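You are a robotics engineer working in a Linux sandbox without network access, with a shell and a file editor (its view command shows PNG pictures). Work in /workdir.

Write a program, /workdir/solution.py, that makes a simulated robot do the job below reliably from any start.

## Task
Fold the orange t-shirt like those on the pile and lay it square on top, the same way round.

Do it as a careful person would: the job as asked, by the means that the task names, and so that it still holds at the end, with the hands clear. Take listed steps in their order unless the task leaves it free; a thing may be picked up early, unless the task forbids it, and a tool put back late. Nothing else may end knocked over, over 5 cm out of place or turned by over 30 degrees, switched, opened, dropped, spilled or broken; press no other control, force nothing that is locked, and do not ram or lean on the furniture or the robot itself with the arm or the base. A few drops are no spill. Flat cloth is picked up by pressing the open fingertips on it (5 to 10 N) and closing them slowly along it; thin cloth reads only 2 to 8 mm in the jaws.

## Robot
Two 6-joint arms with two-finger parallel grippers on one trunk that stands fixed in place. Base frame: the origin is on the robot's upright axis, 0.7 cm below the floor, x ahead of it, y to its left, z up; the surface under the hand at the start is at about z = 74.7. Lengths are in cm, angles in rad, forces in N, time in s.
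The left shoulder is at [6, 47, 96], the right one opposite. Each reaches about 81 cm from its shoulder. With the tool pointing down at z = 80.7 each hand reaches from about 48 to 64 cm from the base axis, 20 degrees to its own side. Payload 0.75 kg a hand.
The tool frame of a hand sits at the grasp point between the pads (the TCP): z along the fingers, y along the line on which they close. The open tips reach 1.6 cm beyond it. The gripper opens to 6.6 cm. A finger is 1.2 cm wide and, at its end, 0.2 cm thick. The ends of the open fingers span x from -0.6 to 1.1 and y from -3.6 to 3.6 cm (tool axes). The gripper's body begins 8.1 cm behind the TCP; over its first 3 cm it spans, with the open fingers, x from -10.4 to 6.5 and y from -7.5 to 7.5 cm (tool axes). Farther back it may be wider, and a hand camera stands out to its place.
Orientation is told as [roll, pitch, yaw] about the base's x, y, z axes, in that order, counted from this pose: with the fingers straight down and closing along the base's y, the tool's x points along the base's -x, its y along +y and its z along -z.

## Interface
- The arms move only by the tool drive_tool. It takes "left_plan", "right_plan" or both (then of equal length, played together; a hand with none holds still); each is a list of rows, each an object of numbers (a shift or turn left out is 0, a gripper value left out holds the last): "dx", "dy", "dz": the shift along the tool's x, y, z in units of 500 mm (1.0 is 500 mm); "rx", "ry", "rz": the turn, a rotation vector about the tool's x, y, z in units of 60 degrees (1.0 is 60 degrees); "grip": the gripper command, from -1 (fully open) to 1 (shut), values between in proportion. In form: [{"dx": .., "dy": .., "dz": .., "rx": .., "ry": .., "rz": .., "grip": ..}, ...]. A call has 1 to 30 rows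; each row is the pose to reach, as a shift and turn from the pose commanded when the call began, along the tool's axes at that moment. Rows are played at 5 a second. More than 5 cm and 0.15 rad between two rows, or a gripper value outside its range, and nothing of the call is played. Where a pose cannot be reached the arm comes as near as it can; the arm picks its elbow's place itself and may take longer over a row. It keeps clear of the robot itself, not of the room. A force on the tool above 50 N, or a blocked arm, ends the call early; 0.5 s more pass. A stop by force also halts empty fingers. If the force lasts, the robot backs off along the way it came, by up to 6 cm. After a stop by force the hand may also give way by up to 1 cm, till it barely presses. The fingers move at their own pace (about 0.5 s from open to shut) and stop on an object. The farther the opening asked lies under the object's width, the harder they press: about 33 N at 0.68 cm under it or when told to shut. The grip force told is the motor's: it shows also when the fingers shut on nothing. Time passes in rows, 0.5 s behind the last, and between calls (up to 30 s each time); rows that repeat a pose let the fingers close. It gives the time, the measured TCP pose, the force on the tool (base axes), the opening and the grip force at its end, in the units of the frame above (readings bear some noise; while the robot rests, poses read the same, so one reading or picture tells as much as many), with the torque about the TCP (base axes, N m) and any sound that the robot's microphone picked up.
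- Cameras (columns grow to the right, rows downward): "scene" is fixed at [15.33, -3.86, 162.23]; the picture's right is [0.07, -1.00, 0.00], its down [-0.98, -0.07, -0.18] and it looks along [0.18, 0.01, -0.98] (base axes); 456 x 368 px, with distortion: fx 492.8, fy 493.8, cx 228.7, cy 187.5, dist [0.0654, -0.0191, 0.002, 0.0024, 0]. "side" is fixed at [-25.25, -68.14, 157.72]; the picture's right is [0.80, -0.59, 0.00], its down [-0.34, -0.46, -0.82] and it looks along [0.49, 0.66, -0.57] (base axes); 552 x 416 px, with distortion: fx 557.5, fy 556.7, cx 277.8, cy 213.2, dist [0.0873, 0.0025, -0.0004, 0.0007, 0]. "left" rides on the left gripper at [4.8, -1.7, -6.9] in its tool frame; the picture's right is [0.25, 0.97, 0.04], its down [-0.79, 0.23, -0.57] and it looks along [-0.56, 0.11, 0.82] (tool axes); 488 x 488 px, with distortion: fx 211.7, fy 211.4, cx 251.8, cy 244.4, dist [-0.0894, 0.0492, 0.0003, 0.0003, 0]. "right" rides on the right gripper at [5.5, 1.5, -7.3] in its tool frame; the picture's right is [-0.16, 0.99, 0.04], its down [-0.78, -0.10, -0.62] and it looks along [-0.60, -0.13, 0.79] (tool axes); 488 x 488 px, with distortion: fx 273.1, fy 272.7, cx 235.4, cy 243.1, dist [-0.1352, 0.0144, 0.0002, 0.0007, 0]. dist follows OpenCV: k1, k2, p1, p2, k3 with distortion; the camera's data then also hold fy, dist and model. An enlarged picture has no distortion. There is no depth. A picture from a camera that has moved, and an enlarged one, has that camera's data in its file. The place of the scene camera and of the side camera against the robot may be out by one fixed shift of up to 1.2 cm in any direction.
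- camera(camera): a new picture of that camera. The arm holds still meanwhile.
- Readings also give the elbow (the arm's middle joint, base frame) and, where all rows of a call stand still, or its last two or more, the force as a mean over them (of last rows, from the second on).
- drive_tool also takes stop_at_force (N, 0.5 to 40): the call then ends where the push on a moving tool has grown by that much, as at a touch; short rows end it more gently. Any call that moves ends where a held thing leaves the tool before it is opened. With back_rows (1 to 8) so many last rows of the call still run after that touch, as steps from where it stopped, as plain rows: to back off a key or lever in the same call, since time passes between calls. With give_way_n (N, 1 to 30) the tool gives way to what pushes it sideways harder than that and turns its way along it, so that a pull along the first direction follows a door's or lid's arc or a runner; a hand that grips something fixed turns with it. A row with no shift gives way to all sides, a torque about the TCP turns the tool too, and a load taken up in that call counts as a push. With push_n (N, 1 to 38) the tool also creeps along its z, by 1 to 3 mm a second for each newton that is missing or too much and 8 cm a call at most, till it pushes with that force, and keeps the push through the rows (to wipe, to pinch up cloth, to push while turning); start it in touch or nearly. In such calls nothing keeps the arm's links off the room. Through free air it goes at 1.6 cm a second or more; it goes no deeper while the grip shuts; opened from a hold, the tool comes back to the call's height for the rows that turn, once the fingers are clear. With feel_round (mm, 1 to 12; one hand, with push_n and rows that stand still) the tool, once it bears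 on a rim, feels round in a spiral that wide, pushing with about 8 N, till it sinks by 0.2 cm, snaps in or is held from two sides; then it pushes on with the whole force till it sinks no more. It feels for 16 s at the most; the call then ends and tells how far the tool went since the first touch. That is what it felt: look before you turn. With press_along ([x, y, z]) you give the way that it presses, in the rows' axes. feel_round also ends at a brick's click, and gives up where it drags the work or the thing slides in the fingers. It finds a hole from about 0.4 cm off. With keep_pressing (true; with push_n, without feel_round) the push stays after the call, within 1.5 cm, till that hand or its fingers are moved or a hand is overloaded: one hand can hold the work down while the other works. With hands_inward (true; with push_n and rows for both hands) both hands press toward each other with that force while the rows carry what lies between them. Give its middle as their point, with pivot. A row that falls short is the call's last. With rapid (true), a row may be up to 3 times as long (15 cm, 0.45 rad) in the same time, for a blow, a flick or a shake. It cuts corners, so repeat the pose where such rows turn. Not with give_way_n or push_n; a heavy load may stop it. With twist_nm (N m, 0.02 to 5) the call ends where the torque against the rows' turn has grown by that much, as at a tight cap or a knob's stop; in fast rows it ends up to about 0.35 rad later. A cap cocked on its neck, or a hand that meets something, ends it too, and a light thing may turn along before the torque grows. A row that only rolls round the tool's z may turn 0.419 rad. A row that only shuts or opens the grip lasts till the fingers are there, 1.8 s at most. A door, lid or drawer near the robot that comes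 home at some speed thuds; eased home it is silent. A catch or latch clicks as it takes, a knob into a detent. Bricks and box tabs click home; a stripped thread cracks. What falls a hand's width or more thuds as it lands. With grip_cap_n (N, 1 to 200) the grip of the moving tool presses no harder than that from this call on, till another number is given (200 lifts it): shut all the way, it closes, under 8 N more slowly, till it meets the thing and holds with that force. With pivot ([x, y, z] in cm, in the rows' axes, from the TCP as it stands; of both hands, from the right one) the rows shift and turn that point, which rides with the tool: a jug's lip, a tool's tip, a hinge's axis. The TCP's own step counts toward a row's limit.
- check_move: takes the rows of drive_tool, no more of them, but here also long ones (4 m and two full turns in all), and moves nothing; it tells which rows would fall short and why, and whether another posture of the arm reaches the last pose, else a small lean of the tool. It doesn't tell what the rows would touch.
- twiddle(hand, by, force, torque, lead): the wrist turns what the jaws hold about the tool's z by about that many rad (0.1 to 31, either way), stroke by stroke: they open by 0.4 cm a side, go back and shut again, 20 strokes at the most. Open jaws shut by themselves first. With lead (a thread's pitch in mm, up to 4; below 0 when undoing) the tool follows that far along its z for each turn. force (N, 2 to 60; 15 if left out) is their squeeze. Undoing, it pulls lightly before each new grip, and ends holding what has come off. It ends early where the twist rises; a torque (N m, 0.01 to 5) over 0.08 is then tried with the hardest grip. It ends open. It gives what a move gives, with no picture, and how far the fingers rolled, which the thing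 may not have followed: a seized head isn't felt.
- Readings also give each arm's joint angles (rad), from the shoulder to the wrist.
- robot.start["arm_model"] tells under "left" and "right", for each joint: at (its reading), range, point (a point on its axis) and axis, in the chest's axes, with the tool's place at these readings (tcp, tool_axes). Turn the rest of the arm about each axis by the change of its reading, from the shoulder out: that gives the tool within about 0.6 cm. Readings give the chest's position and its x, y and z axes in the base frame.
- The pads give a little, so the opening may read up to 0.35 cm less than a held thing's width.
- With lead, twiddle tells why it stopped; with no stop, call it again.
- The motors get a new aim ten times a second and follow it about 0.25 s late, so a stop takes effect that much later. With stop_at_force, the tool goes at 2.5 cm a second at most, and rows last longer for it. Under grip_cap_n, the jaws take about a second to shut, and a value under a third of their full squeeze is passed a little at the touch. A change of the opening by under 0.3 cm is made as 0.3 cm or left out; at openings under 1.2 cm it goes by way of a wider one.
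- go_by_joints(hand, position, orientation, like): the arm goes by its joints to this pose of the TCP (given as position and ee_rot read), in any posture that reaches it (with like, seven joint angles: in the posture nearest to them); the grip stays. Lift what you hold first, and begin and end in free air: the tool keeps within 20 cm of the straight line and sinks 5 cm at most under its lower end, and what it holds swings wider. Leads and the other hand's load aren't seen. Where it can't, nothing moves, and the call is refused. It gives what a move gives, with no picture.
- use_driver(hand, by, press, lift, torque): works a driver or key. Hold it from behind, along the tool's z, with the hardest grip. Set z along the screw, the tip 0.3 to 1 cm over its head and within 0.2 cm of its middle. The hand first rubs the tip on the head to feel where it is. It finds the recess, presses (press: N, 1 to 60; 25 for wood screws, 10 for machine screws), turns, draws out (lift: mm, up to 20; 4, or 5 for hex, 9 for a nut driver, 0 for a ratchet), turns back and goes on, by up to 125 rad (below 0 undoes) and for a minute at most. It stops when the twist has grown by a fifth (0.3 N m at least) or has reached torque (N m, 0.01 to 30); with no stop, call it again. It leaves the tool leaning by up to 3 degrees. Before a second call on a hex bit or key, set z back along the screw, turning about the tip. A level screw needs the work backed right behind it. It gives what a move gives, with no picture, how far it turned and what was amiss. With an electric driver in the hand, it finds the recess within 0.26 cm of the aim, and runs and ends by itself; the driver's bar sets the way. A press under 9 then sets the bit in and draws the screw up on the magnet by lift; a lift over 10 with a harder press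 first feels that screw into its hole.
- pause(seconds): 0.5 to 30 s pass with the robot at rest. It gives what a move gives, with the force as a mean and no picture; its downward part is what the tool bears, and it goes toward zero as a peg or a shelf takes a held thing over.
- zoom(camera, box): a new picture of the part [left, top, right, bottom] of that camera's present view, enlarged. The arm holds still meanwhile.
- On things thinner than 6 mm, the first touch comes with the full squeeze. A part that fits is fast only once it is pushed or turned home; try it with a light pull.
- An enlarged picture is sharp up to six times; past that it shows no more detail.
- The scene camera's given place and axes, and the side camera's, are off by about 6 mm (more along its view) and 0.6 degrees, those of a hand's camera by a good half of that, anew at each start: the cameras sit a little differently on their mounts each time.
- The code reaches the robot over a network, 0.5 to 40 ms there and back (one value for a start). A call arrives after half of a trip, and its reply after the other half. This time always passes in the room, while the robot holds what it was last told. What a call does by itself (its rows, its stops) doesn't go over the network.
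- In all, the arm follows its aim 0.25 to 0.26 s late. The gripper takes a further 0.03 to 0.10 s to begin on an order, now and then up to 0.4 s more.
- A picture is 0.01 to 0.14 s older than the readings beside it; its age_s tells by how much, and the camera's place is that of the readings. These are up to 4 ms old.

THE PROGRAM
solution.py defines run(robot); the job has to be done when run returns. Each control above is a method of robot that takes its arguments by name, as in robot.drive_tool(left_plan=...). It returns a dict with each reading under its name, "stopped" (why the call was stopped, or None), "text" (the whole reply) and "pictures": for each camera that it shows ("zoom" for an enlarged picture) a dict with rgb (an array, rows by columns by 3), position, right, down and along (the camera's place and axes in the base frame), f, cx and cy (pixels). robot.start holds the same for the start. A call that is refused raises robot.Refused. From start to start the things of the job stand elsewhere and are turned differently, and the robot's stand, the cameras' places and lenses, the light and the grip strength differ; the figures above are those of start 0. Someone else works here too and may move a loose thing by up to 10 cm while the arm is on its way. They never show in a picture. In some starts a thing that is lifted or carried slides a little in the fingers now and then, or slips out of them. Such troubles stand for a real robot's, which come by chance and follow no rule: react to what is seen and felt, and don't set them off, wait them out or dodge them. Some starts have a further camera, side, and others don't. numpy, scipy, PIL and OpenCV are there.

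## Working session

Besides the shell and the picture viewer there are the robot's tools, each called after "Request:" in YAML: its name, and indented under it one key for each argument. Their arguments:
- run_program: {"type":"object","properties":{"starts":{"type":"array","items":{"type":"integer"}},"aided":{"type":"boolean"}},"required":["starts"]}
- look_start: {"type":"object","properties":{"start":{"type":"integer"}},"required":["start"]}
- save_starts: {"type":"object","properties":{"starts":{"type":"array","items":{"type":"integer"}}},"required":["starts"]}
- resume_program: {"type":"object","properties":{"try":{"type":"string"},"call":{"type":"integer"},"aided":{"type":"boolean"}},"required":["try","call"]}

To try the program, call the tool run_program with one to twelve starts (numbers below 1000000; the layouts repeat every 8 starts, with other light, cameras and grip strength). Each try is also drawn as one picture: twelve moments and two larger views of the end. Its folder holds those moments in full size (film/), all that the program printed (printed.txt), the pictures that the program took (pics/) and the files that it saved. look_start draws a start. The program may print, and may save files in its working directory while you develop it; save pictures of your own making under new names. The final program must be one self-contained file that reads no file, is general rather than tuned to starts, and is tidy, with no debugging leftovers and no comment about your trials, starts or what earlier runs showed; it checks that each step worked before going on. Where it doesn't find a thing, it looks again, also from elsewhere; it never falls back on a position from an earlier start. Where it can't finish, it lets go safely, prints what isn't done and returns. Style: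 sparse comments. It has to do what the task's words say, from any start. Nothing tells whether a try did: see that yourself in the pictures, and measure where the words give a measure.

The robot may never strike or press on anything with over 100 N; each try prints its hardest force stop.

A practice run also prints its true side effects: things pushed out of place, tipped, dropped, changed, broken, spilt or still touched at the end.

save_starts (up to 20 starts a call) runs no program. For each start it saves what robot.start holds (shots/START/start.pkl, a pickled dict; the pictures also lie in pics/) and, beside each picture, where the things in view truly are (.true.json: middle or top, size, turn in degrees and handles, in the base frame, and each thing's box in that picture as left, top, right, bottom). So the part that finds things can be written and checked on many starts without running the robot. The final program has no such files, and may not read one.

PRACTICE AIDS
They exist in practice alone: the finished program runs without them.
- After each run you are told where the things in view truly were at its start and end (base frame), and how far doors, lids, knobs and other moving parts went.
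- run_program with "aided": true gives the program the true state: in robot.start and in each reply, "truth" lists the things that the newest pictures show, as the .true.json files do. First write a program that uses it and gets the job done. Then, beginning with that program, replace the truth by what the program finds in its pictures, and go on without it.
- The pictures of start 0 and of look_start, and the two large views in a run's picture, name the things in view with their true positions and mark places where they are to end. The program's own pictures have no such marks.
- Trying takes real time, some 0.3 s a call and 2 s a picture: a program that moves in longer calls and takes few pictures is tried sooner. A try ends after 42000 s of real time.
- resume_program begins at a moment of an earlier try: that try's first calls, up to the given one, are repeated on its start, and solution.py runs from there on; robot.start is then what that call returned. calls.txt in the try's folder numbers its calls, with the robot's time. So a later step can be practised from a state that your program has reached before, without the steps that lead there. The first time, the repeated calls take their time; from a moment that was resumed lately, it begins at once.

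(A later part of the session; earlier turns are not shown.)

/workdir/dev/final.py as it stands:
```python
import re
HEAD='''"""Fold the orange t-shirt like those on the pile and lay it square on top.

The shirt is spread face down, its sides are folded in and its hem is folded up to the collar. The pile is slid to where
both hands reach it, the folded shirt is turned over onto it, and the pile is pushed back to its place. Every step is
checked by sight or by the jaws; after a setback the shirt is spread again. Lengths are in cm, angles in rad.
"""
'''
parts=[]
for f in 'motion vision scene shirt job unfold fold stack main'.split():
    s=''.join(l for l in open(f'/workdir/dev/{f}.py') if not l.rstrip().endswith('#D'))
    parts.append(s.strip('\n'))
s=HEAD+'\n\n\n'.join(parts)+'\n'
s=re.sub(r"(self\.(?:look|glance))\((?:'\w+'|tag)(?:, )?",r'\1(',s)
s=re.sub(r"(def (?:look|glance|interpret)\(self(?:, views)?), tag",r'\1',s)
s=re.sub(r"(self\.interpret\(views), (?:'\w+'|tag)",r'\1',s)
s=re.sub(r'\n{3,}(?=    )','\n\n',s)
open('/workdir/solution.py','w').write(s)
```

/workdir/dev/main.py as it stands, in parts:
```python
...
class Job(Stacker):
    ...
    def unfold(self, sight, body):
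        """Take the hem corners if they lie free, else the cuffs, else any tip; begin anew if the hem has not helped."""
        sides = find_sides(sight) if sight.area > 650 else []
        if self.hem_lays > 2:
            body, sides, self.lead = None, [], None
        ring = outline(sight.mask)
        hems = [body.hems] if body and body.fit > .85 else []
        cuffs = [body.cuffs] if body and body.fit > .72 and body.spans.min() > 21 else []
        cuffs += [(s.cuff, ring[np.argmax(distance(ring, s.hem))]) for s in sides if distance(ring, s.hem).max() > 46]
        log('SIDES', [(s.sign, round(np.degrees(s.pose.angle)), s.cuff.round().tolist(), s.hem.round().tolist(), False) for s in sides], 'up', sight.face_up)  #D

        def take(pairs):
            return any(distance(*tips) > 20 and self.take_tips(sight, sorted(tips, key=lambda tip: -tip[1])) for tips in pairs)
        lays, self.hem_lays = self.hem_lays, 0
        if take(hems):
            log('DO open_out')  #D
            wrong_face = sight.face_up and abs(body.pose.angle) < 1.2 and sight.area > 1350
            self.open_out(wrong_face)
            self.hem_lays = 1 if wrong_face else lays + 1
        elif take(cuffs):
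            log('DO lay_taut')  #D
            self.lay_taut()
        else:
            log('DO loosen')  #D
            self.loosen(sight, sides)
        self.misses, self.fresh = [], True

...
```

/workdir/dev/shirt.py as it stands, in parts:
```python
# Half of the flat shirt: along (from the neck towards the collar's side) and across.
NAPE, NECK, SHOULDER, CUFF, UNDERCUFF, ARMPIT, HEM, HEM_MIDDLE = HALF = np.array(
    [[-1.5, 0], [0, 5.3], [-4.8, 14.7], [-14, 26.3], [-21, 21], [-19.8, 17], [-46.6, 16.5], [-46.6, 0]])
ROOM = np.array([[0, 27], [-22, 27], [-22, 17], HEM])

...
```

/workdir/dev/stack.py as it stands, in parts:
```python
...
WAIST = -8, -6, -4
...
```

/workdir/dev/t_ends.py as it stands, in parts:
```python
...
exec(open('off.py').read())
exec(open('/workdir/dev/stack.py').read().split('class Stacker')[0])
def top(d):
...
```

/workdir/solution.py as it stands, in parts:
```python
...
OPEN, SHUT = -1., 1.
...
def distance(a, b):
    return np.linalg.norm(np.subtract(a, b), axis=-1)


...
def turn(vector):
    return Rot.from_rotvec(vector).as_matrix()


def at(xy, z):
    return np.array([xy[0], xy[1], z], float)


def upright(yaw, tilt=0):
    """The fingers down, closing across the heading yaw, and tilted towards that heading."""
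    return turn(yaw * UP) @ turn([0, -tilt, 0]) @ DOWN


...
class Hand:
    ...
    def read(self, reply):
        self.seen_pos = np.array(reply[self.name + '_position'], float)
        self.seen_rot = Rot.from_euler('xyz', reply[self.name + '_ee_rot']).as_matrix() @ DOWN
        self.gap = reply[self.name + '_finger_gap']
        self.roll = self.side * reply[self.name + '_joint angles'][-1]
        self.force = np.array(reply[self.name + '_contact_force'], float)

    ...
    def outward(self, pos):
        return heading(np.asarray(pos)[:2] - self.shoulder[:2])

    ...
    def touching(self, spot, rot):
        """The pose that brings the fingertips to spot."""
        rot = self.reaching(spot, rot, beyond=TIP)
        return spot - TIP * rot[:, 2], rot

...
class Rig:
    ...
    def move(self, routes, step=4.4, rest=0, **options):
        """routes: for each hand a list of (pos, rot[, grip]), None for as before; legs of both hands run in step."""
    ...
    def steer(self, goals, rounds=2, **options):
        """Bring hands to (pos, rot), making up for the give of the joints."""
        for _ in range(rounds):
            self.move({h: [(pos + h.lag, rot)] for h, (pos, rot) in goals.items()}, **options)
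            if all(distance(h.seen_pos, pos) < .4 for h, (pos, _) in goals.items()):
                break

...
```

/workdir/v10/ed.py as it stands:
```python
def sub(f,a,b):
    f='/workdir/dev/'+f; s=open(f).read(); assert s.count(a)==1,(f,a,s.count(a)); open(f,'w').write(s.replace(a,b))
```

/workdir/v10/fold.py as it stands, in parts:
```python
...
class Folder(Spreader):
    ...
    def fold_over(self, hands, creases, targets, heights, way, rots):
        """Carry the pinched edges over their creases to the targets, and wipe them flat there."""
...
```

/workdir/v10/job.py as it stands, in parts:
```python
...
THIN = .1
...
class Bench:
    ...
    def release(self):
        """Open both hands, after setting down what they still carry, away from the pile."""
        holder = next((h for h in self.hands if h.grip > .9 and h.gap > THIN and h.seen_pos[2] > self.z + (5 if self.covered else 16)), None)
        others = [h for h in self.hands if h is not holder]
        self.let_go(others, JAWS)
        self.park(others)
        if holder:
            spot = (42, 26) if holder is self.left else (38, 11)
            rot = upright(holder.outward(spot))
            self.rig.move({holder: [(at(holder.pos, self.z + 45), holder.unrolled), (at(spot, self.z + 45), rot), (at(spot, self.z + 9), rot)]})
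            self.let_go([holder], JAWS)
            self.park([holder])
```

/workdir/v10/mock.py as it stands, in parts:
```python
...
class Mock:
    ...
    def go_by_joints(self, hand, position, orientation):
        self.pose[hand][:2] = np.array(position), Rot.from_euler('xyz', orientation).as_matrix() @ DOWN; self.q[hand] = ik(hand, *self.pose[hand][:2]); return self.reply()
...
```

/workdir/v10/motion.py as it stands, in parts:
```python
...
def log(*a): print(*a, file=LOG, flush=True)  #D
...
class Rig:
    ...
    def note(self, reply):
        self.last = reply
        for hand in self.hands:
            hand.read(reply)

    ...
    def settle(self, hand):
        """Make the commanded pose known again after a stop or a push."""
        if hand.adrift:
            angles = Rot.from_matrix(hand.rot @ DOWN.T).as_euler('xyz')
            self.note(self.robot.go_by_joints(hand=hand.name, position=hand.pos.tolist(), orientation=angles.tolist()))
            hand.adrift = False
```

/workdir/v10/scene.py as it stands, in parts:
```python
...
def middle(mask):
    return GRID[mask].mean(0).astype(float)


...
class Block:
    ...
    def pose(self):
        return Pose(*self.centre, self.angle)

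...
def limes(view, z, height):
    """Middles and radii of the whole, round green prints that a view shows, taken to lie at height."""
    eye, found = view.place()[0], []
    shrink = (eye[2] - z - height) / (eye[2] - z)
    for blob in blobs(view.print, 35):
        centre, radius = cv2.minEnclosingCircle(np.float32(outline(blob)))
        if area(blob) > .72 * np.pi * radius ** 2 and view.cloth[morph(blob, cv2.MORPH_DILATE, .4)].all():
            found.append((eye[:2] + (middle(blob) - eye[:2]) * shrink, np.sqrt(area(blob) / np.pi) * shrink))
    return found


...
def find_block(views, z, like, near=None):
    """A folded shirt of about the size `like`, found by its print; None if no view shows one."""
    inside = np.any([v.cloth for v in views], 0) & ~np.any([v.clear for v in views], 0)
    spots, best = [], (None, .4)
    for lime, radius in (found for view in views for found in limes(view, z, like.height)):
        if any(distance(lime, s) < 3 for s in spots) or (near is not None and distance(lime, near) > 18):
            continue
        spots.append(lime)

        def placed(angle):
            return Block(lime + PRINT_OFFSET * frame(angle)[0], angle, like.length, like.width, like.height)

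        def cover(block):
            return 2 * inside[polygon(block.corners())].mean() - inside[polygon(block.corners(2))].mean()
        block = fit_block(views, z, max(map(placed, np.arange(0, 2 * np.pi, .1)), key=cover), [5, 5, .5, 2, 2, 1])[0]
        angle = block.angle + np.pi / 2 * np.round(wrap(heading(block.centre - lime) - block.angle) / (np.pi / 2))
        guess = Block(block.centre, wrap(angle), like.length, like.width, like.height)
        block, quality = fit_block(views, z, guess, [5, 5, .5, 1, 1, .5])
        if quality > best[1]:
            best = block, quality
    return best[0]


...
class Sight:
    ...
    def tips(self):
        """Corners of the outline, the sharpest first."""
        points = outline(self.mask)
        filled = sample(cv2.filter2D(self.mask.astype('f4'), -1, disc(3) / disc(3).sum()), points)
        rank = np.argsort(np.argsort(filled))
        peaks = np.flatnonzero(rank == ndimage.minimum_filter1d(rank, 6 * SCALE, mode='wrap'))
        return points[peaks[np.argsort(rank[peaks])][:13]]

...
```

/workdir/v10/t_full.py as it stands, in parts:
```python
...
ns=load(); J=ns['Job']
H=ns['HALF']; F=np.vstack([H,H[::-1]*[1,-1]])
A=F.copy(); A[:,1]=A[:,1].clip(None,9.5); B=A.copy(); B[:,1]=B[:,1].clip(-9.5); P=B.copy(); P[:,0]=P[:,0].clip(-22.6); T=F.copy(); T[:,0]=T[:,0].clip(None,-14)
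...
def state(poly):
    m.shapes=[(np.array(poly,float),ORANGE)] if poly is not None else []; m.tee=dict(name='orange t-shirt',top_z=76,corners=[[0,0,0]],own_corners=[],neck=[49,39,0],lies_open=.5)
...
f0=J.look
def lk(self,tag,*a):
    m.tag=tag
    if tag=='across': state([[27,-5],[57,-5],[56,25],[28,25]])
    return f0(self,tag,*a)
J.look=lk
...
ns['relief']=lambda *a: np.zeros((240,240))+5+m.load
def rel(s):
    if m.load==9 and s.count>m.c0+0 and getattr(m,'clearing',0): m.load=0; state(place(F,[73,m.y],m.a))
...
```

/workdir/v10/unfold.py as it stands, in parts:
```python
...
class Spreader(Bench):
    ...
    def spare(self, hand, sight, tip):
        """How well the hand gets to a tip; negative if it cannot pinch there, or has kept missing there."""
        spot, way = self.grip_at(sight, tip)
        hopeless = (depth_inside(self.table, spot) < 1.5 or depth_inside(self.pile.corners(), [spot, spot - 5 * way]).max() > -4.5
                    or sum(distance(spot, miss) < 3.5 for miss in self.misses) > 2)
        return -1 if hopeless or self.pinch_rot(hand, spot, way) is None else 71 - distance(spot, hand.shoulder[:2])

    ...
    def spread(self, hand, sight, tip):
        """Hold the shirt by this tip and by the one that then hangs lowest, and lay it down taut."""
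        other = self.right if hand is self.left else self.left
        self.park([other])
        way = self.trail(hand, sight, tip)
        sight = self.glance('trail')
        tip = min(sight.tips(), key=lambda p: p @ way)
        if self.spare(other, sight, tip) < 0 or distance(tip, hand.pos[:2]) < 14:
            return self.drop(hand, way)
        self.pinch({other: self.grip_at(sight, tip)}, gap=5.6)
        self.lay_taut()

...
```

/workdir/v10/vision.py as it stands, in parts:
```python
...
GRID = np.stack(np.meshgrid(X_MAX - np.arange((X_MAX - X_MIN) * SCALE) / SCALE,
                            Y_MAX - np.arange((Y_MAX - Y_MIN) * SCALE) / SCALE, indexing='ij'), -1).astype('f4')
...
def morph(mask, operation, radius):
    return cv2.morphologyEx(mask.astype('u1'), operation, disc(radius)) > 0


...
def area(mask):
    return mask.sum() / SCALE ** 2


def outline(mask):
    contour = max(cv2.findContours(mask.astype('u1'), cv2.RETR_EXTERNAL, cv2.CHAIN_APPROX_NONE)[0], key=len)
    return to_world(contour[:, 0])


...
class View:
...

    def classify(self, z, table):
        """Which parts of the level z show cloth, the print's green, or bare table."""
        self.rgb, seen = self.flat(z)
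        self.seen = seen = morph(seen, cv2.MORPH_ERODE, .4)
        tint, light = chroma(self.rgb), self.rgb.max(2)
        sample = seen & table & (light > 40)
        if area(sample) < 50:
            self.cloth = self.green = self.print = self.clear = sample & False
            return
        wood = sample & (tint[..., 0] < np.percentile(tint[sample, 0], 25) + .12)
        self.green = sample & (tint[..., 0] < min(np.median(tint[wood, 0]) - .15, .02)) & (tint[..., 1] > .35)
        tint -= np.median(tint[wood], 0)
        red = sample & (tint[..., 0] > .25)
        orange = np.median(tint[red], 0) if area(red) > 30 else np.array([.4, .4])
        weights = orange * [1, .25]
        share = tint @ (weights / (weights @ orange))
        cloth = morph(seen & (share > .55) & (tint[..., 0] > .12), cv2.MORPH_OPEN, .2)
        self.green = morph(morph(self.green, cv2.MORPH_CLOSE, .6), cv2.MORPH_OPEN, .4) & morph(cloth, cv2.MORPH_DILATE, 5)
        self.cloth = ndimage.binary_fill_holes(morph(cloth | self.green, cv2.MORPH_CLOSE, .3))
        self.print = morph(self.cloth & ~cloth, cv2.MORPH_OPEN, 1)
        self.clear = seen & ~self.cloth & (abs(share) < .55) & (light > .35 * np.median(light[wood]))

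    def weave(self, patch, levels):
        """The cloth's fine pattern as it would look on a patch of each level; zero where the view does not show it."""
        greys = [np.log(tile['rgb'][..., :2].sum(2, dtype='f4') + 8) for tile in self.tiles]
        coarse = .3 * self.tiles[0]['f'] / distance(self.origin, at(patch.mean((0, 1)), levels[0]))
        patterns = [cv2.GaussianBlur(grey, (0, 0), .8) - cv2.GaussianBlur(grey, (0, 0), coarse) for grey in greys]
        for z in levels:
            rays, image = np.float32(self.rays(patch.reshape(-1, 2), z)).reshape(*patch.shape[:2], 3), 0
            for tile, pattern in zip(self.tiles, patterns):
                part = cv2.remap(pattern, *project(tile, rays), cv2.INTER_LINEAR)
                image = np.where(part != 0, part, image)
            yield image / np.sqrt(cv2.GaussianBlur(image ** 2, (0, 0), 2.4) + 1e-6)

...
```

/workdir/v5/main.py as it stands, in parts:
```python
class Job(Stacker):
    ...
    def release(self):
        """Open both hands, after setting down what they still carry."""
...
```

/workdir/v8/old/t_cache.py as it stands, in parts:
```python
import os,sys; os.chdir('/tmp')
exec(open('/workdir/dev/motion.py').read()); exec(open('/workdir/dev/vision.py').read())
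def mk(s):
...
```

```bash
cd /workdir/dev; grep -n "log('SIDES'" unfold.py; awk 'length>140' ../solution.py; grep -n '^ *#' ../solution.py
```

```text
    return [np.float32(rays @ np.float32(tile[axis]) / depth * tile['f'] + tile[centre]) for axis, centre in (('right', 'cx'), ('down', 'cy'))]
    steps = sum(np.linalg.norm(np.gradient(blur(np.log(v.rgb + 4), .3), axis=(0, 1)), axis=(0, 3)) * morph(v.rgb.max(2) > 0, cv2.MORPH_ERODE, 1.2)
        spot = GRID.reshape(-1, 2)[np.argmax(np.minimum(room, 10) - .3 * abs(distance(GRID, hand.shoulder[:2]) - 46) - 9 * (GRID[..., 0] < 32))]
        self.press([{h: (h.pos + t * sweeps[h], h.rot, opening((1 - t) * gap)) for h in grips} for t in (0, 0, *np.linspace(0, 1, 7), 1)], 6)
        holder = next((h for h in self.hands if h.grip > .9 and h.gap > THIN and h.seen_pos[2] > self.z + (5 if self.covered else 16)), None)
            self.rig.move({holder: [(at(holder.pos, self.z + 45), holder.unrolled), (at(spot, self.z + 45), rot), (at(spot, self.z + 9), rot)]})
            self.rig.steer({h: h.touching(at(xy, self.z + level), rot) for h, xy, level, rot in zip(hands, spots, levels, rots)}, rounds, step=2)
            self.fold_over([hand], (spot + target) / 2, target, 1.9, way, [turn(.45 * hand.side * at(pose.axes[0], 0)) @ upright(pose.angle)])
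        sides = np.array([side * np.mean([np.max(side * across[abs(along - place) < .3], initial=0) for place in WAIST]) for side in (1, -1)])
        shown = [sample(view.seen * 1., self.pile.pose.world([[place, beyond] for place in WAIST])).min() > .5 for beyond in sides + 2 * APART]
        self.rig.move({hand: [(at(start, self.z + 26), upright(hand.outward(start)), OPEN), (start + 13 * UP, rot), (start + 3 * UP, rot)]}, rest=1)
        expect(np.all(abs(cloth) < now.half + 2.3) and np.all(np.ptp(cloth, axis=0) < 2 * now.half + 3.2), 'the shirt sticks out from the pile')
672:# Half of the flat shirt: along (from the neck towards the collar's side) and across.
939:        # Coming from behind takes up the joints' friction before the sweep begins.
1162:        # Drawn back along their length, the fingers do not fork the cloth up again.
1181:        # The more cloth the jaws have gathered, the shorter is the flap.
1241:        # The hands stand back to back; they lean, if the robot's front lets them, so that the outer fingers scrape up every layer.
1460:        # Rocking lets the cloth climb the fingers instead of being pushed along.
1495:        # With no strain left in the arms, neither jerks the shirt aside when the other lets go.
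1554:        # The outstretched left arm sinks as it draws back.
```

```bash
cd /workdir/dev; grep -n SIDES *.py | cut -c1-120; PYTHONPATH=. python3 - <<'E'
from ed import sub
sub('main.py',"(s.sign, round(np.degrees(s.pose.angle)), s.cuff","(s.sign, s.cuff")
sub('vision.py',"""tile['f'] + tile[centre]) for axis,""","""tile['f'] + tile[centre])
            for axis,""")
s=open('vision.py').read(); a=s.index('    def classify'); b=s.index('    def weave'); open('vision.py','w').write(s[:a]+s[a:b].replace('sample','lit')+s[b:])
sub('scene.py',"""axis=(0, 3)) * morph(v.rgb.max(2) > 0, cv2.MORPH_ERODE, 1.2)
                for v in views)""","""axis=(0, 3))
                * morph(v.rgb.max(2) > 0, cv2.MORPH_ERODE, 1.2) for v in views)""")
sub('scene.py','Middles and radii of the whole','Middles of the whole')
sub('scene.py',"centre, radius = cv2.minEnclosingCircle(np.float32(outline(blob)))","radius = cv2.minEnclosingCircle(np.float32(outline(blob)))[1]")
sub('scene.py',"found.append((eye[:2] + (middle(blob) - eye[:2]) * shrink, np.sqrt(area(blob) / np.pi) * shrink))","found.append(eye[:2] + (middle(blob) - eye[:2]) * shrink)")
sub('scene.py',"for lime, radius in (found","for lime in (found")
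sub('job.py',"""        spot = GRID.reshape(-1, 2)[np.argmax(np.minimum(room, 10) - .3 * abs(distance(GRID, hand.shoulder[:2]) - 46) - 9 * (GRID[..., 0] < 32))]
""","""        merit = np.minimum(room, 10) - .3 * abs(distance(GRID, hand.shoulder[:2]) - 46) - 9 * (GRID[..., 0] < 32)
        spot = GRID.reshape(-1, 2)[np.argmax(merit)]
""")
sub('job.py',"for h in grips} for t in (0, 0,","for h in grips}\n                    for t in (0, 0,")
sub('job.py',"""        holder = next((h for h in self.hands if h.grip > .9 and h.gap > THIN and h.seen_pos[2] > self.z + (5 if self.covered else 16)), None)
""","""        aloft = self.z + (5 if self.covered else 16)
        holder = next((h for h in self.hands if h.grip > .9 and h.gap > THIN and h.seen_pos[2] > aloft), None)
""")
sub('job.py',"""            rot = upright(holder.outward(spot))
            self.rig.move({holder: [(at(holder.pos, self.z + 45), holder.unrolled), (at(spot, self.z + 45), rot),""","""            rot, high = upright(holder.outward(spot)), self.z + 45
            self.rig.move({holder: [(at(holder.pos, high), holder.unrolled), (at(spot, high), rot),""")
sub('fold.py',"""            self.rig.steer({h: h.touching(at(xy, self.z + level), rot) for h, xy, level, rot in zip(hands, spots, levels, rots)}, rounds, step=2)
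""","""            goals = {h: h.touching(at(xy, self.z + level), rot) for h, xy, level, rot in zip(hands, spots, levels, rots)}
            self.rig.steer(goals, rounds, step=2)
""")
sub('fold.py',"""            self.fold_over([hand], (spot + target) / 2, target, 1.9, way, [turn(.45 * hand.side * at(pose.axes[0], 0)) @ upright(pose.angle)])
""","""            rot = turn(.45 * hand.side * at(pose.axes[0], 0)) @ upright(pose.angle)
            self.fold_over([hand], (spot + target) / 2, target, 1.9, way, [rot])
""")
sub('stack.py',"for place in WAIST]) for side in (1, -1)])","for place in WAIST])\n                          for side in (1, -1)])")
sub('stack.py',".min() > .5 for beyond in",".min() > .5\n                 for beyond in")
sub('stack.py',"""        self.rig.move({hand: [(at(start, self.z + 26), upright(hand.outward(start)), OPEN), (start + 13""","""        above = at(start, self.z + 26), upright(hand.outward(start)), OPEN
        self.rig.move({hand: [above, (start + 13""")
sub('stack.py',"2 * now.half + 3.2), 'the shirt sticks","2 * now.half + 3.2),\n               'the shirt sticks")
sub('shirt.py',"""NAPE, NECK, SHOULDER, CUFF, UNDERCUFF, ARMPIT, HEM, HEM_MIDDLE = HALF = np.array(
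    [[-1.5, 0], [0, 5.3], [-4.8, 14.7], [-14, 26.3], [-21, 21], [-19.8, 17], [-46.6, 16.5], [-46.6, 0]])
""","""NECK, SHOULDER, ARMPIT, HEM, HEM_MIDDLE = np.array([[0, 5.3], [-4.8, 14.7], [-19.8, 17], [-46.6, 16.5], [-46.6, 0]])
HALF = np.array([[-1.5, 0], [0, 5.3], [-4.8, 14.7], [-14, 26.3], [-21, 21], [-19.8, 17], [-46.6, 16.5], [-46.6, 0]])  #D
""")
E
python3 final.py; sed -n '/^STEPS/,$p' ../solution.py; ls ../runs/056_start165 | grep -v -E '^(look|snap)'; ls ../runs/056_start165/pics | wc -l;  ls ../runs/056_start165/pics | tail -5; ls ../runs/056_start165/film; tail -3 ../runs/056_start165/calls.txt; df -h /workdir | tail -1; du -sh ../runs/056_start16[05] ../runs
```

```text
m2.py:11:        m=re.search(r'^SIDES (\[.*\]) up',blk,re.M)
main.py:38:        log('SIDES', [(s.sign, round(np.degrees(s.pose.angle)), s.cuff.round().tolist(), s.hem.round().tolist
STEPS = 90
TIME_FOR_RETRIES, TIME_FOR_A_TRY = 24000, 6500


class Job(Stacker):
    def __init__(self, robot):
        super().__init__(robot)
        self.lead = None
        self.hem_lays, self.fresh = 0, True
        self.deadline = time.monotonic() + TIME_FOR_RETRIES

    def insist(self, step, *arguments):
        """Repeat a step whose pinch came up empty."""
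        for _ in range(2):
            try:
                return step(*arguments)
            except Missed:
                self.release()
        return step(*arguments)

    def lies_ready(self, sight, body):
        hem = body.pose.world(HEM_MIDDLE)
        collar_free = body.slopes.mean() - 2 * max(0, body.lacking.max() - 1) > 3.2 - self.hem_lays
        return (body.fit > .88 and body.spans.min() > 18.5 and collar_free and not sight.face_up
                and abs(body.pose.angle) < .15 and abs(hem[1]) < 3.5 and abs(body.pose.world([-17, 0])[1]) < 4
                and -3 < hem[0] - self.hem_line < 2.5)

    def unfold(self, sight, body):
        """Take the hem corners if they lie free, else the cuffs, else any tip; begin anew if the hem has not helped."""
        sides = find_sides(sight) if sight.area > 650 else []
        if self.hem_lays > 2:
            body, sides, self.lead = None, [], None
        ring = outline(sight.mask)
        hems = [body.hems] if body and body.fit > .85 else []
        cuffs = [body.cuffs] if body and body.fit > .72 and body.spans.min() > 21 else []
        cuffs += [(s.cuff, ring[np.argmax(distance(ring, s.hem))]) for s in sides if distance(ring, s.hem).max() > 46]

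        def take(pairs):
            return any(distance(*tips) > 20 and self.take_tips(sight, sorted(tips, key=lambda tip: -tip[1])) for tips in pairs)
        lays, self.hem_lays = self.hem_lays, 0
        if take(hems):
            wrong_face = sight.face_up and abs(body.pose.angle) < 1.2 and sight.area > 1350
            self.open_out(wrong_face)
            self.hem_lays = 1 if wrong_face else lays + 1
        elif take(cuffs):
            self.lay_taut()
        else:
            self.loosen(sight, sides)
        self.misses, self.fresh = [], True

    def advance(self, sight):
        """Take the shirt one step on; True once it lies on the pile."""
        body = find_body(sight) if sight.area > 750 else None
        if not (body and self.fresh and self.lies_ready(sight, body)):
            self.unfold(sight, body)
            return False
        self.fresh = False
        for hand, height in zip(self.hands, (2, 2.5)):
            self.fold_sleeve(hand, sight, body.pose, height)
        self.insist(self.fold_corners, body.pose)
        self.lay_on_pile(self.insist(self.fold_hem, body.pose))
        self.tidy()
        return True

    def fold_onto_pile(self):
        sight = self.survey()
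        for _ in range(STEPS):
            try:
                if self.advance(self.make_room(sight)):
                    return
            except (Setback, self.robot.Refused) as trouble:
                print('Setback:', trouble)
                self.release()
                self.lead = None
                if self.covered:
                    expect(time.monotonic() < self.deadline, trouble, Failed)
                    self.clear_pile()
            if time.monotonic() > self.deadline + TIME_FOR_A_TRY:
                break
            sight = self.look()
        raise Failed('the shirt is not folded')

    def attempt(self, step):
        try:
            step()
        except (Failed, Setback, self.robot.Refused) as trouble:
            print('Not done:', trouble)
            self.release()


def run(robot):
    job = Job(robot)
    job.attempt(job.fold_onto_pile)
    if job.home:
        job.attempt(job.return_pile)
    job.park(job.hands)
calls.txt
film
film.png
log.txt
pics
printed.txt
solution.py
track.pkl
556
565_zoom.png
567_scene.json
567_scene.png
568_zoom.json
568_zoom.png
00_0s.png
01_43s.png
02_78s.png
03_104s.png
04_131s.png
05_168s.png
06_221s.png
07_273s.png
08_338s.png
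09_430s.png
10_497s.png
11_557s.png
525 557.1 s drive_tool
526 557.1 s camera
527 557.2 s zoom
/dev/vda        252G   18G   64G  22% /
247M	../runs/056_start160
97M	../runs/056_start165
16G	../runs
```

```bash
cd /workdir/dev; PYTHONPATH=. python3 - <<'E'
from ed import sub
sub('motion.py',"""            self.note(self.robot.go_by_joints(hand=hand.name, position=hand.pos.tolist(), orientation=angles.tolist()))
            hand.adrift = False
""","""            try:
                self.note(self.robot.go_by_joints(hand=hand.name, position=hand.pos.tolist(), orientation=angles.tolist()))
                hand.adrift = False
            except self.robot.Refused:
                hand.pos, hand.rot = hand.seen_pos, hand.seen_rot
""")
sub('unfold.py',"""        tip = min(sight.tips(), key=lambda p: p @ way)
        if self.spare(other""","""        tip = min(sight.tips(), key=lambda p: p @ way) if sight.area else None
        if tip is None or self.spare(other""")
sub('main.py',"""        except (Failed, Setback, self.robot.Refused) as trouble:
            print('Not done:', trouble)
            log('FAILED', trouble)  #D
            self.release()
        except Exception: import traceback; log(traceback.format_exc()); print(traceback.format_exc()[-150:])  #D
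""","""        except Exception as trouble:
            print('Not done:', trouble)
            import traceback; log('FAILED', trouble, traceback.format_exc())  #D
            self.release()
""")
sub('t_full.py',"H=ns['HALF']","H=np.array([[-1.5, 0], [0, 5.3], [-4.8, 14.7], [-14, 26.3], [-21, 21], [-19.8, 17], [-46.6, 16.5], [-46.6, 0]])")
sub('t_full.py',"""def lk(self,tag,*a):
    m.tag=tag
    if tag=='across': state([[27,-5],[57,-5],[56,25],[28,25]])
    return f0(self,tag,*a)""","""def lk(self,*a):
    w=sys._getframe(1).f_code.co_name; print(' ',w,end='',flush=True)
    if w=='change_hands': state([[27,-5],[57,-5],[56,25],[28,25]])
    return f0(self,*a)""")
sub('t_full.py',"def rel(s):","ns['Top'].roughness=property(lambda s:.25)\ndef rel(s):")
E
python3 final.py; time timeout 560 python3 t_full.py 2
```

```text
layout 2
  make_room  fold_onto_pile  fold_onto_pile  fold_onto_pile  change_hands  fold_onto_pile  fold_corners  fold_hem  bring_together  bring_together  bring_together  bring_together  inspect  inspect  inspectSetback: the shirt does not lie evenly
Not done: 'Job' object has no attribute 'count'Traceback (most recent call last):
  File "solution.py", line 1685, in fold_onto_pile
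    if self.advance(self.make_room(sight)):
       ~~~~~~~~~~~~^^^^^^^^^^^^^^^^^^^^^^^
  File "solution.py", line 1678, in advance
    self.tidy()
    ~~~~~~~~~^^
  File "solution.py", line 1581, in tidy
    self.check_top(now)
    ~~~~~~~~~~~~~~^^^^^
  File "solution.py", line 1592, in check_top
    expect(.5 < thin and thick < 6.8 and now.roughness < .3, 'the shirt does not lie evenly')
    ~~~~~~^^^^^^^^^^^^^^^^^^^^^^^^^^^^^^^^^^^^^^^^^^^^^^^^^^^^^^^^^^^^^^^^^^^^^^^^^^^^^^^^^^^
  File "solution.py", line 811, in expect
    raise kind(trouble)
Setback: the shirt does not lie evenly

During handling of the above exception, another exception occurred:

Traceback (most recent call last):
  File "solution.py", line 1701, in attempt
    step()
    ~~~~^^
  File "solution.py", line 1689, in fold_onto_pile
    self.release()
    ~~~~~~~~~~~~^^
  File "/workdir/dev/t_full.py", line 13, in g
    r=f(self,*a,**k); then(self,*a); return r
                      ~~~~^^^^^^^^^
  File "/workdir/dev/t_full.py", line 45, in rel
    if m.load==9 and s.count>m.c0+0 and getattr(m,'clearing',0): m.load=0; state(place(F,[73,m.y],m.a))
                     ^^^^^^^
AttributeError: 'Job' object has no attribute 'count'

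During handling of the above exception, another exception occurred:

Traceback (most recent call last):
  File "/workdir/dev/t_full.py", line 52, in <module>
    print('layout',k); m=Mock(); m.n=m.k=m.j=m.load=m.c0=0; m.again=k!=2; m.y=2*(k%3-1); m.a=.04*(k%3-1); m.pile=np.array(PILES[k][0]),np.radians(PILES[k][1]); state([[40,0],[56,2],[58,18],[42,20]]); ns['run'](m)
                                                                                                                                                                                                        ~~~~~~~~~^^^
  File "solution.py", line 1709, in run
    job.attempt(job.fold_onto_pile)
    ~~~~~~~~~~~^^^^^^^^^^^^^^^^^^^^
  File "solution.py", line 1704, in attempt
    self.release()
    ~~~~~~~~~~~~^^
  File "/workdir/dev/t_full.py", line 13, in g
    r=f(self,*a,**k); then(self,*a); return r
                      ~~~~^^^^^^^^^
  File "/workdir/dev/t_full.py", line 45, in rel
    if m.load==9 and s.count>m.c0+0 and getattr(m,'clearing',0): m.load=0; state(place(F,[73,m.y],m.a))
                     ^^^^^^^
AttributeError: 'Job' object has no attribute 'count'

real	1m27.853s
user	1m59.185s
sys	0m1.265s
```

```bash
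cd /workdir/dev; sed -i 's/ and s.count>m.c0+0//' t_full.py; time timeout 560 python3 t_full.py 2; rm -rf ../__pycache__; mkdir -p ../v11; cp *.py ../v11/; cp ../solution.py ../v11/solution_final.py
```

```text
layout 2
  make_room  fold_onto_pile  fold_onto_pile  fold_onto_pile  change_hands  fold_onto_pile  fold_corners  fold_hem  bring_together  bring_together  bring_together  bring_together  inspect  inspect  inspectSetback: the shirt does not lie evenly
  inspect  inspect  fold_onto_pile  make_room  fold_onto_pile  fold_corners  fold_hem  bring_together  bring_together  bring_together  bring_together  inspect  inspect  inspect  return_pilereal	2m30.666s
user	3m35.661s
sys	0m1.462s
```

Request:
run_program:
  starts: [200,201,202,203,204,205,206,207,208,209]

```text
start 200: the program ran to its end; ended at 537 s after 515 calls; force stops 0; side effects: none; picture: runs/057_start200/film.png
truly, at the start (base frame, cm): orange t-shirt middle [36.0, -4.8, 77.7], its own corners (two of the hem, then the upper outer ends) [[29.8, -14.2, 75.1], [33.1, -11.2, 75.5], [38.4, -14.7, 74.8], [31.3, 5.5, 74.8]], the middle of its top edge [42.5, -12.8, 74.9], 20% lying open; folded orange t-shirt middle [49.4, -36.4, 79.6]
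truly, at the end (base frame, cm): orange t-shirt middle [46.8, -38.2, 81.3], its own corners (two of the hem, then the upper outer ends) [[57.1, -30.0, 80.9], [57.7, -35.9, 81.8], [41.9, -42.6, 81.9], [47.1, -35.1, 80.3]], the middle of its top edge [57.3, -34.2, 81.9], 25% lying open; folded orange t-shirt middle [48.1, -37.6, 79.0]; folded orange t-shirt middle [48.5, -37.9, 77.2]; folded orange t-shirt middle [49.0, -37.0, 75.5]

start 201: the program ran to its end; ended at 679 s after 619 calls; force stops 0; side effects: none; picture: runs/057_start201/film.png
truly, at the start (base frame, cm): orange t-shirt middle [43.9, 1.9, 77.3], its own corners (two of the hem, then the upper outer ends) [[42.5, -13.1, 75.9], [45.7, -8.1, 75.0], [44.4, -4.9, 74.8], [36.4, 12.9, 74.8]], the middle of its top edge [54.6, 3.9, 75.9], 23% lying open; folded orange t-shirt middle [48.4, -26.4, 79.7]; folded orange t-shirt middle [48.0, -26.9, 77.6]; folded orange t-shirt middle [48.8, -26.7, 75.7]
truly, at the end (base frame, cm): orange t-shirt middle [45.7, -26.0, 81.4], its own corners (two of the hem, then the upper outer ends) [[55.8, -32.6, 83.3], [53.3, -30.4, 81.2], [43.5, -30.2, 81.5], [43.1, -19.3, 80.1]], the middle of its top edge [55.1, -30.6, 83.4], 25% lying open; folded orange t-shirt middle [47.1, -25.1, 79.1]; folded orange t-shirt middle [47.0, -25.2, 77.2]
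Setback: a hand has no hold of the cloth

start 202: the simulator could not run this start; take another

start 203: the program ran to its end; ended at 1729 s after 1652 calls; force stops 0; side effects: none; picture: runs/057_start203/film.png
truly, at the start (base frame, cm): orange t-shirt middle [43.2, -4.4, 77.4], its own corners (two of the hem, then the upper outer ends) [[35.9, -6.6, 74.2], [41.8, -4.7, 75.2], [45.5, -12.7, 74.1], [37.5, 5.4, 74.1]], the middle of its top edge [54.5, -9.6, 74.7], 17% lying open; folded orange t-shirt middle [47.0, -44.6, 78.9]; folded orange t-shirt middle [46.4, -44.7, 76.9]; folded orange t-shirt middle [47.1, -45.1, 74.9]
truly, at the end (base frame, cm): orange t-shirt middle [45.2, -41.8, 80.6], its own corners (two of the hem, then the upper outer ends) [[46.0, -53.5, 80.1], [42.3, -52.0, 81.4], [44.3, -42.9, 79.0], [49.1, -44.2, 80.5]], the middle of its top edge [42.6, -52.3, 82.1], 24% lying open; folded orange t-shirt middle [44.8, -42.8, 78.3]; folded orange t-shirt middle [44.5, -43.2, 76.4]; folded orange t-shirt middle [45.2, -44.2, 74.8]
Setback: the shirt is not folded to size
Setback: a hand has no hold of the cloth
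Setback: an arm could not follow

start 204: the program ran to its end; ended at 1182 s after 1088 calls; force stops 0; side effects: none; picture: runs/057_start204/film.png
truly, at the start (base frame, cm): orange t-shirt middle [45.6, -8.2, 76.7], its own corners (two of the hem, then the upper outer ends) [[37.5, -8.3, 74.1], [39.8, -16.2, 74.3], [44.5, -17.0, 74.0], [40.2, 1.5, 74.0]], the middle of its top edge [56.4, -9.7, 75.2], 20% lying open; folded orange t-shirt middle [38.6, -38.0, 78.9]; folded orange t-shirt middle [39.0, -38.4, 76.8]; folded orange t-shirt middle [38.9, -37.6, 74.9]
truly, at the end (base frame, cm): orange t-shirt middle [37.8, -38.9, 80.5], its own corners (two of the hem, then the upper outer ends) [[43.0, -29.0, 80.7], [48.3, -33.6, 82.0], [40.5, -36.3, 80.3], [28.7, -39.2, 80.4]], the middle of its top edge [45.5, -30.8, 80.9], 24% lying open; folded orange t-shirt middle [38.9, -38.3, 78.1]; folded orange t-shirt middle [39.2, -38.1, 76.3]; folded orange t-shirt middle [39.1, -37.1, 74.7]
Setback: the shirt sticks out from the pile

start 205: the simulator could not run this start; take another

start 206: the program ran to its end; ended at 1110 s after 1032 calls; force stops 0; side effects: none; picture: runs/057_start206/film.png
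truly, at the start (base frame, cm): orange t-shirt middle [45.7, 2.9, 76.5], its own corners (two of the hem, then the upper outer ends) [[43.1, -0.5, 74.3], [47.3, -4.7, 78.2], [45.1, -8.5, 73.4], [38.2, 10.2, 73.4]], the middle of its top edge [55.0, 0.5, 74.3], 17% lying open; folded orange t-shirt middle [50.9, -34.5, 78.2]; folded orange t-shirt middle [51.0, -35.1, 76.2]; folded orange t-shirt middle [51.3, -34.3, 74.2]
truly, at the end (base frame, cm): orange t-shirt middle [49.2, -35.9, 80.0], its own corners (two of the hem, then the upper outer ends) [[58.9, -33.5, 79.6], [57.9, -38.7, 80.1], [46.4, -34.4, 78.7], [47.3, -39.1, 78.8]], the middle of its top edge [61.4, -34.4, 79.7], 25% lying open; folded orange t-shirt middle [50.5, -35.3, 77.6]; folded orange t-shirt middle [51.0, -35.7, 75.7]; folded orange t-shirt middle [51.4, -34.9, 74.1]
Setback: the sides are not folded to width
Setback: a hand has no hold of the cloth

start 207: the simulator could not run this start; take another

start 208: the program ran to its end; ended at 638 s after 593 calls; force stops 0; side effects: none; picture: runs/057_start208/film.png
truly, at the start (base frame, cm): orange t-shirt middle [36.0, -4.8, 77.7], its own corners (two of the hem, then the upper outer ends) [[29.8, -14.2, 75.1], [33.1, -11.2, 75.5], [38.4, -14.7, 74.8], [31.3, 5.5, 74.8]], the middle of its top edge [42.5, -12.8, 74.9], 20% lying open; folded orange t-shirt middle [49.4, -36.4, 79.6]; folded orange t-shirt middle [49.6, -36.9, 77.6]; folded orange t-shirt middle [49.8, -36.1, 75.7]
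truly, at the end (base frame, cm): orange t-shirt middle [48.2, -37.5, 81.6], its own corners (two of the hem, then the upper outer ends) [[58.0, -34.7, 83.1], [58.4, -36.8, 83.4], [49.4, -39.2, 81.0], [40.3, -33.3, 80.8]], the middle of its top edge [58.2, -35.8, 84.1], 22% lying open; folded orange t-shirt middle [48.6, -37.6, 79.0]; folded orange t-shirt middle [49.1, -37.9, 77.2]; folded orange t-shirt middle [49.4, -37.1, 75.5]

start 209: the simulator could not run this start; take another
```

```bash
cd /workdir/runs; ls -ld --time-style=full-iso 057_*; for d in 057_*; do echo $d $(ls $d) $(ls $d/pics 2>/dev/null | wc -l) $(tail -1 $d/calls.txt 2>/dev/null); done; df -h /workdir /tmp | tail -2; free -g; cat 057_start200/pics/$(ls 057_start200/pics | grep json | tail -1)
```

```text
drwxr-xr-x 4 agent agent 4096 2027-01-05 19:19:45.984538176 +0000 057_start200
drwxr-xr-x 4 agent agent 4096 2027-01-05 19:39:01.340580403 +0000 057_start201
drwxr-xr-x 4 agent agent 4096 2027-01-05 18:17:43.264402114 +0000 057_start202
drwxr-xr-x 4 agent agent 4096 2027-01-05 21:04:21.502618263 +0000 057_start203
drwxr-xr-x 4 agent agent 4096 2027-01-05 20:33:46.606551199 +0000 057_start204
drwxr-xr-x 4 agent agent 4096 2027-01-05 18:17:46.168402220 +0000 057_start205
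drwxr-xr-x 4 agent agent 4096 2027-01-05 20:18:48.636667657 +0000 057_start206
drwxr-xr-x 4 agent agent 4096 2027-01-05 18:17:10.784400926 +0000 057_start207
drwxr-xr-x 4 agent agent 4096 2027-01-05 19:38:32.496579349 +0000 057_start208
drwxr-xr-x 4 agent agent 4096 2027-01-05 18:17:09.408400876 +0000 057_start209
057_start200 calls.txt film film.png pics printed.txt solution.py 528 515 537.3 s drive_tool
057_start201 calls.txt film film.png pics printed.txt solution.py 616 619 679.2 s drive_tool
057_start202 pics printed.txt solution.py 2208
057_start203 calls.txt film film.png pics printed.txt solution.py 1656 1652 1728.8 s drive_tool
057_start204 calls.txt film film.png pics printed.txt solution.py 1104 1088 1181.5 s drive_tool
057_start205 pics printed.txt solution.py 2032
057_start206 calls.txt film film.png pics printed.txt solution.py 1008 1032 1110.0 s drive_tool
057_start207 pics printed.txt solution.py 2112
057_start208 calls.txt film film.png pics printed.txt solution.py 600 593 637.6 s drive_tool
057_start209 pics printed.txt solution.py 2240
/dev/vda        252G   20G   62G  25% /
/dev/vda        252G   20G   62G  25% /
               total        used        free      shared  buff/cache   available
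Mem:               3           0           3           0           0           3
Swap:              0           0           0
{"position": [31.52, -43.95, 125.85], "right": [0.3212, 0.946, 0.0448], "down": [0.7333, -0.2783, 0.6205], "along": [0.5994, -0.1664, -0.783], "f": 359.5, "cx": 25.5, "cy": 470.1, "age_s": 0.051}
```

View /workdir/runs/057_start208/film.png

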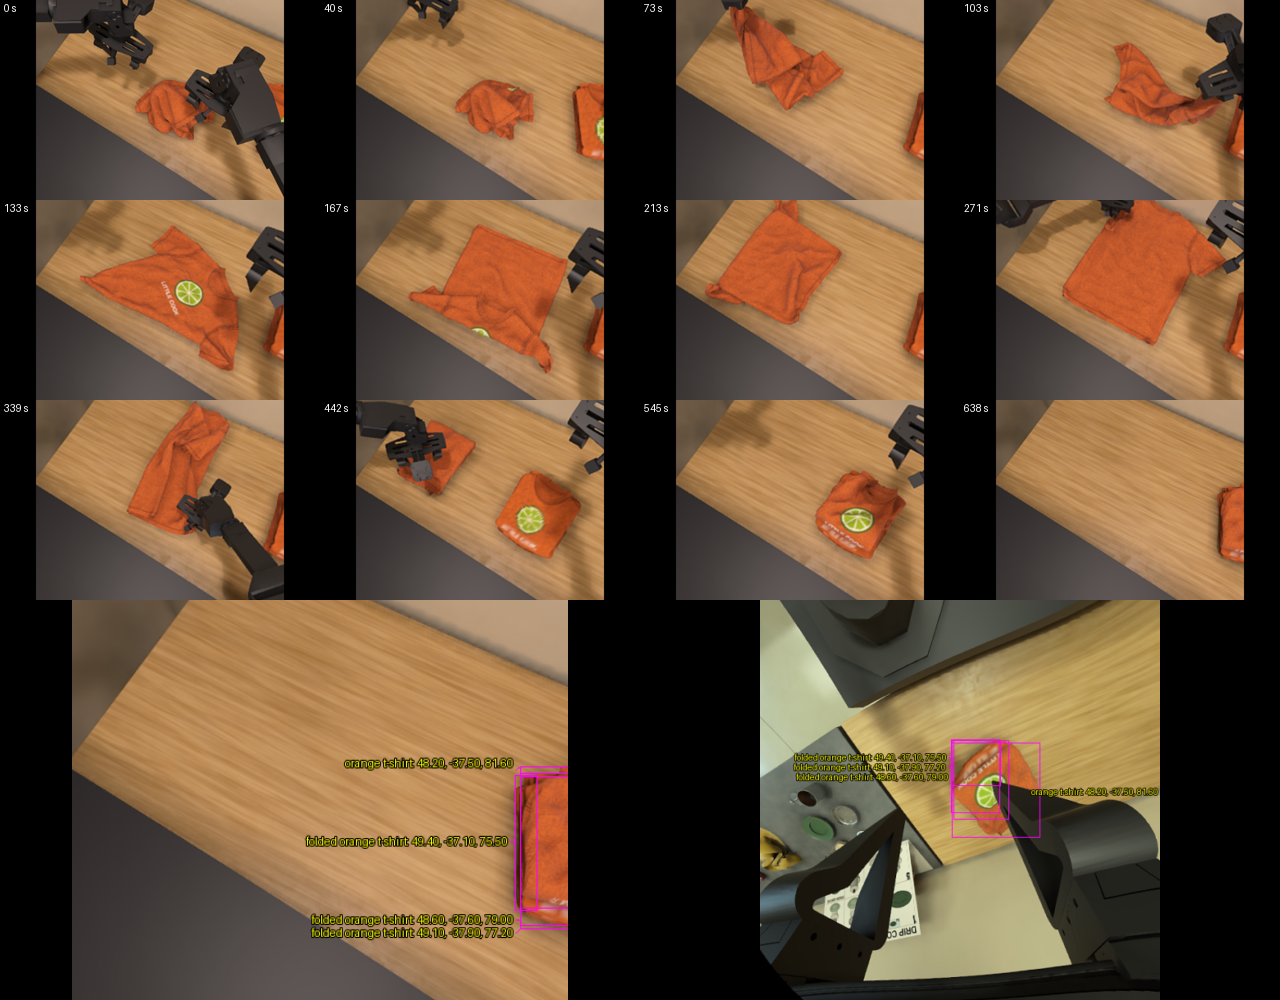

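```bash
cd /workdir/runs; for k in 202 205 207 209 203; do echo == $k; cat 057_start$k/printed.txt; ls -l --time-style=full-iso 057_start$k/printed.txt; ls -lt --time-style=full-iso 057_start$k/pics | sed -n '2,3p'; du -sh 057_start$k; done; dmesg 2>/dev/null | tail -5; uptime
```

```text
== 202
Setback: the shirt sticks out from the pile
Setback: the shirt does not lie square
Setback: a sleeve is not folded in
Setback: a hand has no hold of the cloth
-rw-r--r-- 1 agent agent 159 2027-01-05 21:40:12.082696865 +0000 057_start202/printed.txt
-rw-r--r-- 1 agent agent    275 1970-01-01 00:00:00.000000000 +0000 000_left.json
-rw-r--r-- 1 agent agent 320793 1970-01-01 00:00:00.000000000 +0000 000_left.png
343M	057_start202
== 205
Setback: the sides are not folded to width
Setback: a hand has no hold of the cloth
Setback: the shirt sticks out from the pile
Setback: a hand has no hold of the cloth
Setback: the shirt sticks out from the pile
-rw-r--r-- 1 agent agent 213 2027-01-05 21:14:46.986641124 +0000 057_start205/printed.txt
-rw-r--r-- 1 agent agent    275 1970-01-01 00:00:00.000000000 +0000 000_left.json
-rw-r--r-- 1 agent agent 295737 1970-01-01 00:00:00.000000000 +0000 000_left.png
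316M	057_start205
== 207
Setback: a hand has no hold of the cloth
Setback: the shirt does not lie square
Setback: the shirt sticks out from the pile
Setback: the shirt sticks out from the pile
-rw-r--r-- 1 agent agent 168 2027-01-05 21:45:33.290708605 +0000 057_start207/printed.txt
-rw-r--r-- 1 agent agent    272 1970-01-01 00:00:00.000000000 +0000 000_left.json
-rw-r--r-- 1 agent agent 338897 1970-01-01 00:00:00.000000000 +0000 000_left.png
337M	057_start207
== 209
Setback: the hem sticks out beyond the collar
Setback: the hem sticks out beyond the collar
Setback: the sides are not folded to width
-rw-r--r-- 1 agent agent 135 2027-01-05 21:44:21.154705968 +0000 057_start209/printed.txt
-rw-r--r-- 1 agent agent    275 1970-01-01 00:00:00.000000000 +0000 000_left.json
-rw-r--r-- 1 agent agent 265604 1970-01-01 00:00:00.000000000 +0000 000_left.png
317M	057_start209
== 203
Setback: the shirt is not folded to size
Setback: a hand has no hold of the cloth
Setback: an arm could not follow
-rw-r--r-- 1 agent agent 115 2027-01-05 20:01:10.860628996 +0000 057_start203/printed.txt
-rw-r--r-- 1 agent agent    269 1970-01-01 00:00:00.000000000 +0000 000_left.json
-rw-r--r-- 1 agent agent 323561 1970-01-01 00:00:00.000000000 +0000 000_left.png
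237M	057_start203
 22:00:11 up 1 day, 14:52,  0 users,  load average: 0.03, 0.07, 0.08
```

```bash
cd /workdir/runs; for k in 202 205 207 209; do echo == $k; ls 057_start$k/pics | sort -n | tail -2 | while read f; do stat -c '%n %z' 057_start$k/pics/$f; done; ls -ld --time-style=full-iso 057_start$k/pics;  ls 057_start$k/pics | grep png | sort -n | tail -40 | cut -d_ -f1 | tr '\n' ' '; done; grep -h '^real' 0*/log.txt | sort -k2 -n | tail -3
```

```text
== 202
057_start202/pics/2256_zoom.json 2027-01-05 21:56:27.627084423 +0000
057_start202/pics/2256_zoom.png 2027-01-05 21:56:27.626764923 +0000
drwxr-xr-x 2 agent agent 73728 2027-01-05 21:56:27.626764923 +0000 057_start202/pics
2182 2183 2184 2185 2202 2203 2204 2205 2207 2208 2209 2210 2212 2213 2214 2215 2217 2218 2219 2220 2229 2230 2231 2232 2238 2239 2240 2241 2243 2244 2245 2246 2248 2249 2250 2251 2253 2254 2255 2256 == 205
057_start205/pics/2086_zoom.json 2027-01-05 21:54:22.907546617 +0000
057_start205/pics/2086_zoom.png 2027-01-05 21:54:22.907233887 +0000
drwxr-xr-x 2 agent agent 69632 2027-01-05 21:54:22.907233887 +0000 057_start205/pics
1990 1991 1993 1994 2007 2008 2009 2010 2012 2013 2014 2015 2017 2018 2019 2020 2022 2023 2024 2025 2033 2034 2035 2036 2038 2039 2040 2041 2043 2044 2045 2046 2048 2049 2050 2051 2083 2084 2085 2086 == 207
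057_start207/pics/2166_zoom.json 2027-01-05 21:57:07.143386558 +0000
057_start207/pics/2166_zoom.png 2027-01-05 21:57:07.143158628 +0000
drwxr-xr-x 2 agent agent 69632 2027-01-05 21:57:07.143158628 +0000 057_start207/pics
2098 2099 2100 2101 2103 2104 2105 2106 2108 2109 2110 2111 2113 2114 2115 2116 2122 2123 2124 2125 2139 2140 2141 2142 2144 2145 2146 2147 2149 2150 2151 2152 2154 2155 2156 2157 2163 2164 2165 2166 == 209
057_start209/pics/2282_zoom.json 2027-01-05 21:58:15.322072714 +0000
057_start209/pics/2282_zoom.png 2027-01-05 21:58:15.321814824 +0000
drwxr-xr-x 2 agent agent 69632 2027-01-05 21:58:15.321814824 +0000 057_start209/pics
2205 2206 2207 2208 2220 2221 2222 2223 2225 2226 2227 2228 2230 2231 2232 2233 2235 2236 2237 2238 2254 2255 2256 2257 2259 2260 2261 2262 2264 2265 2266 2267 2269 2270 2271 2272 2279 2280 2281 2282 real 8553.026068925858
real 9133.182256698608
real 9453.052357912064
```

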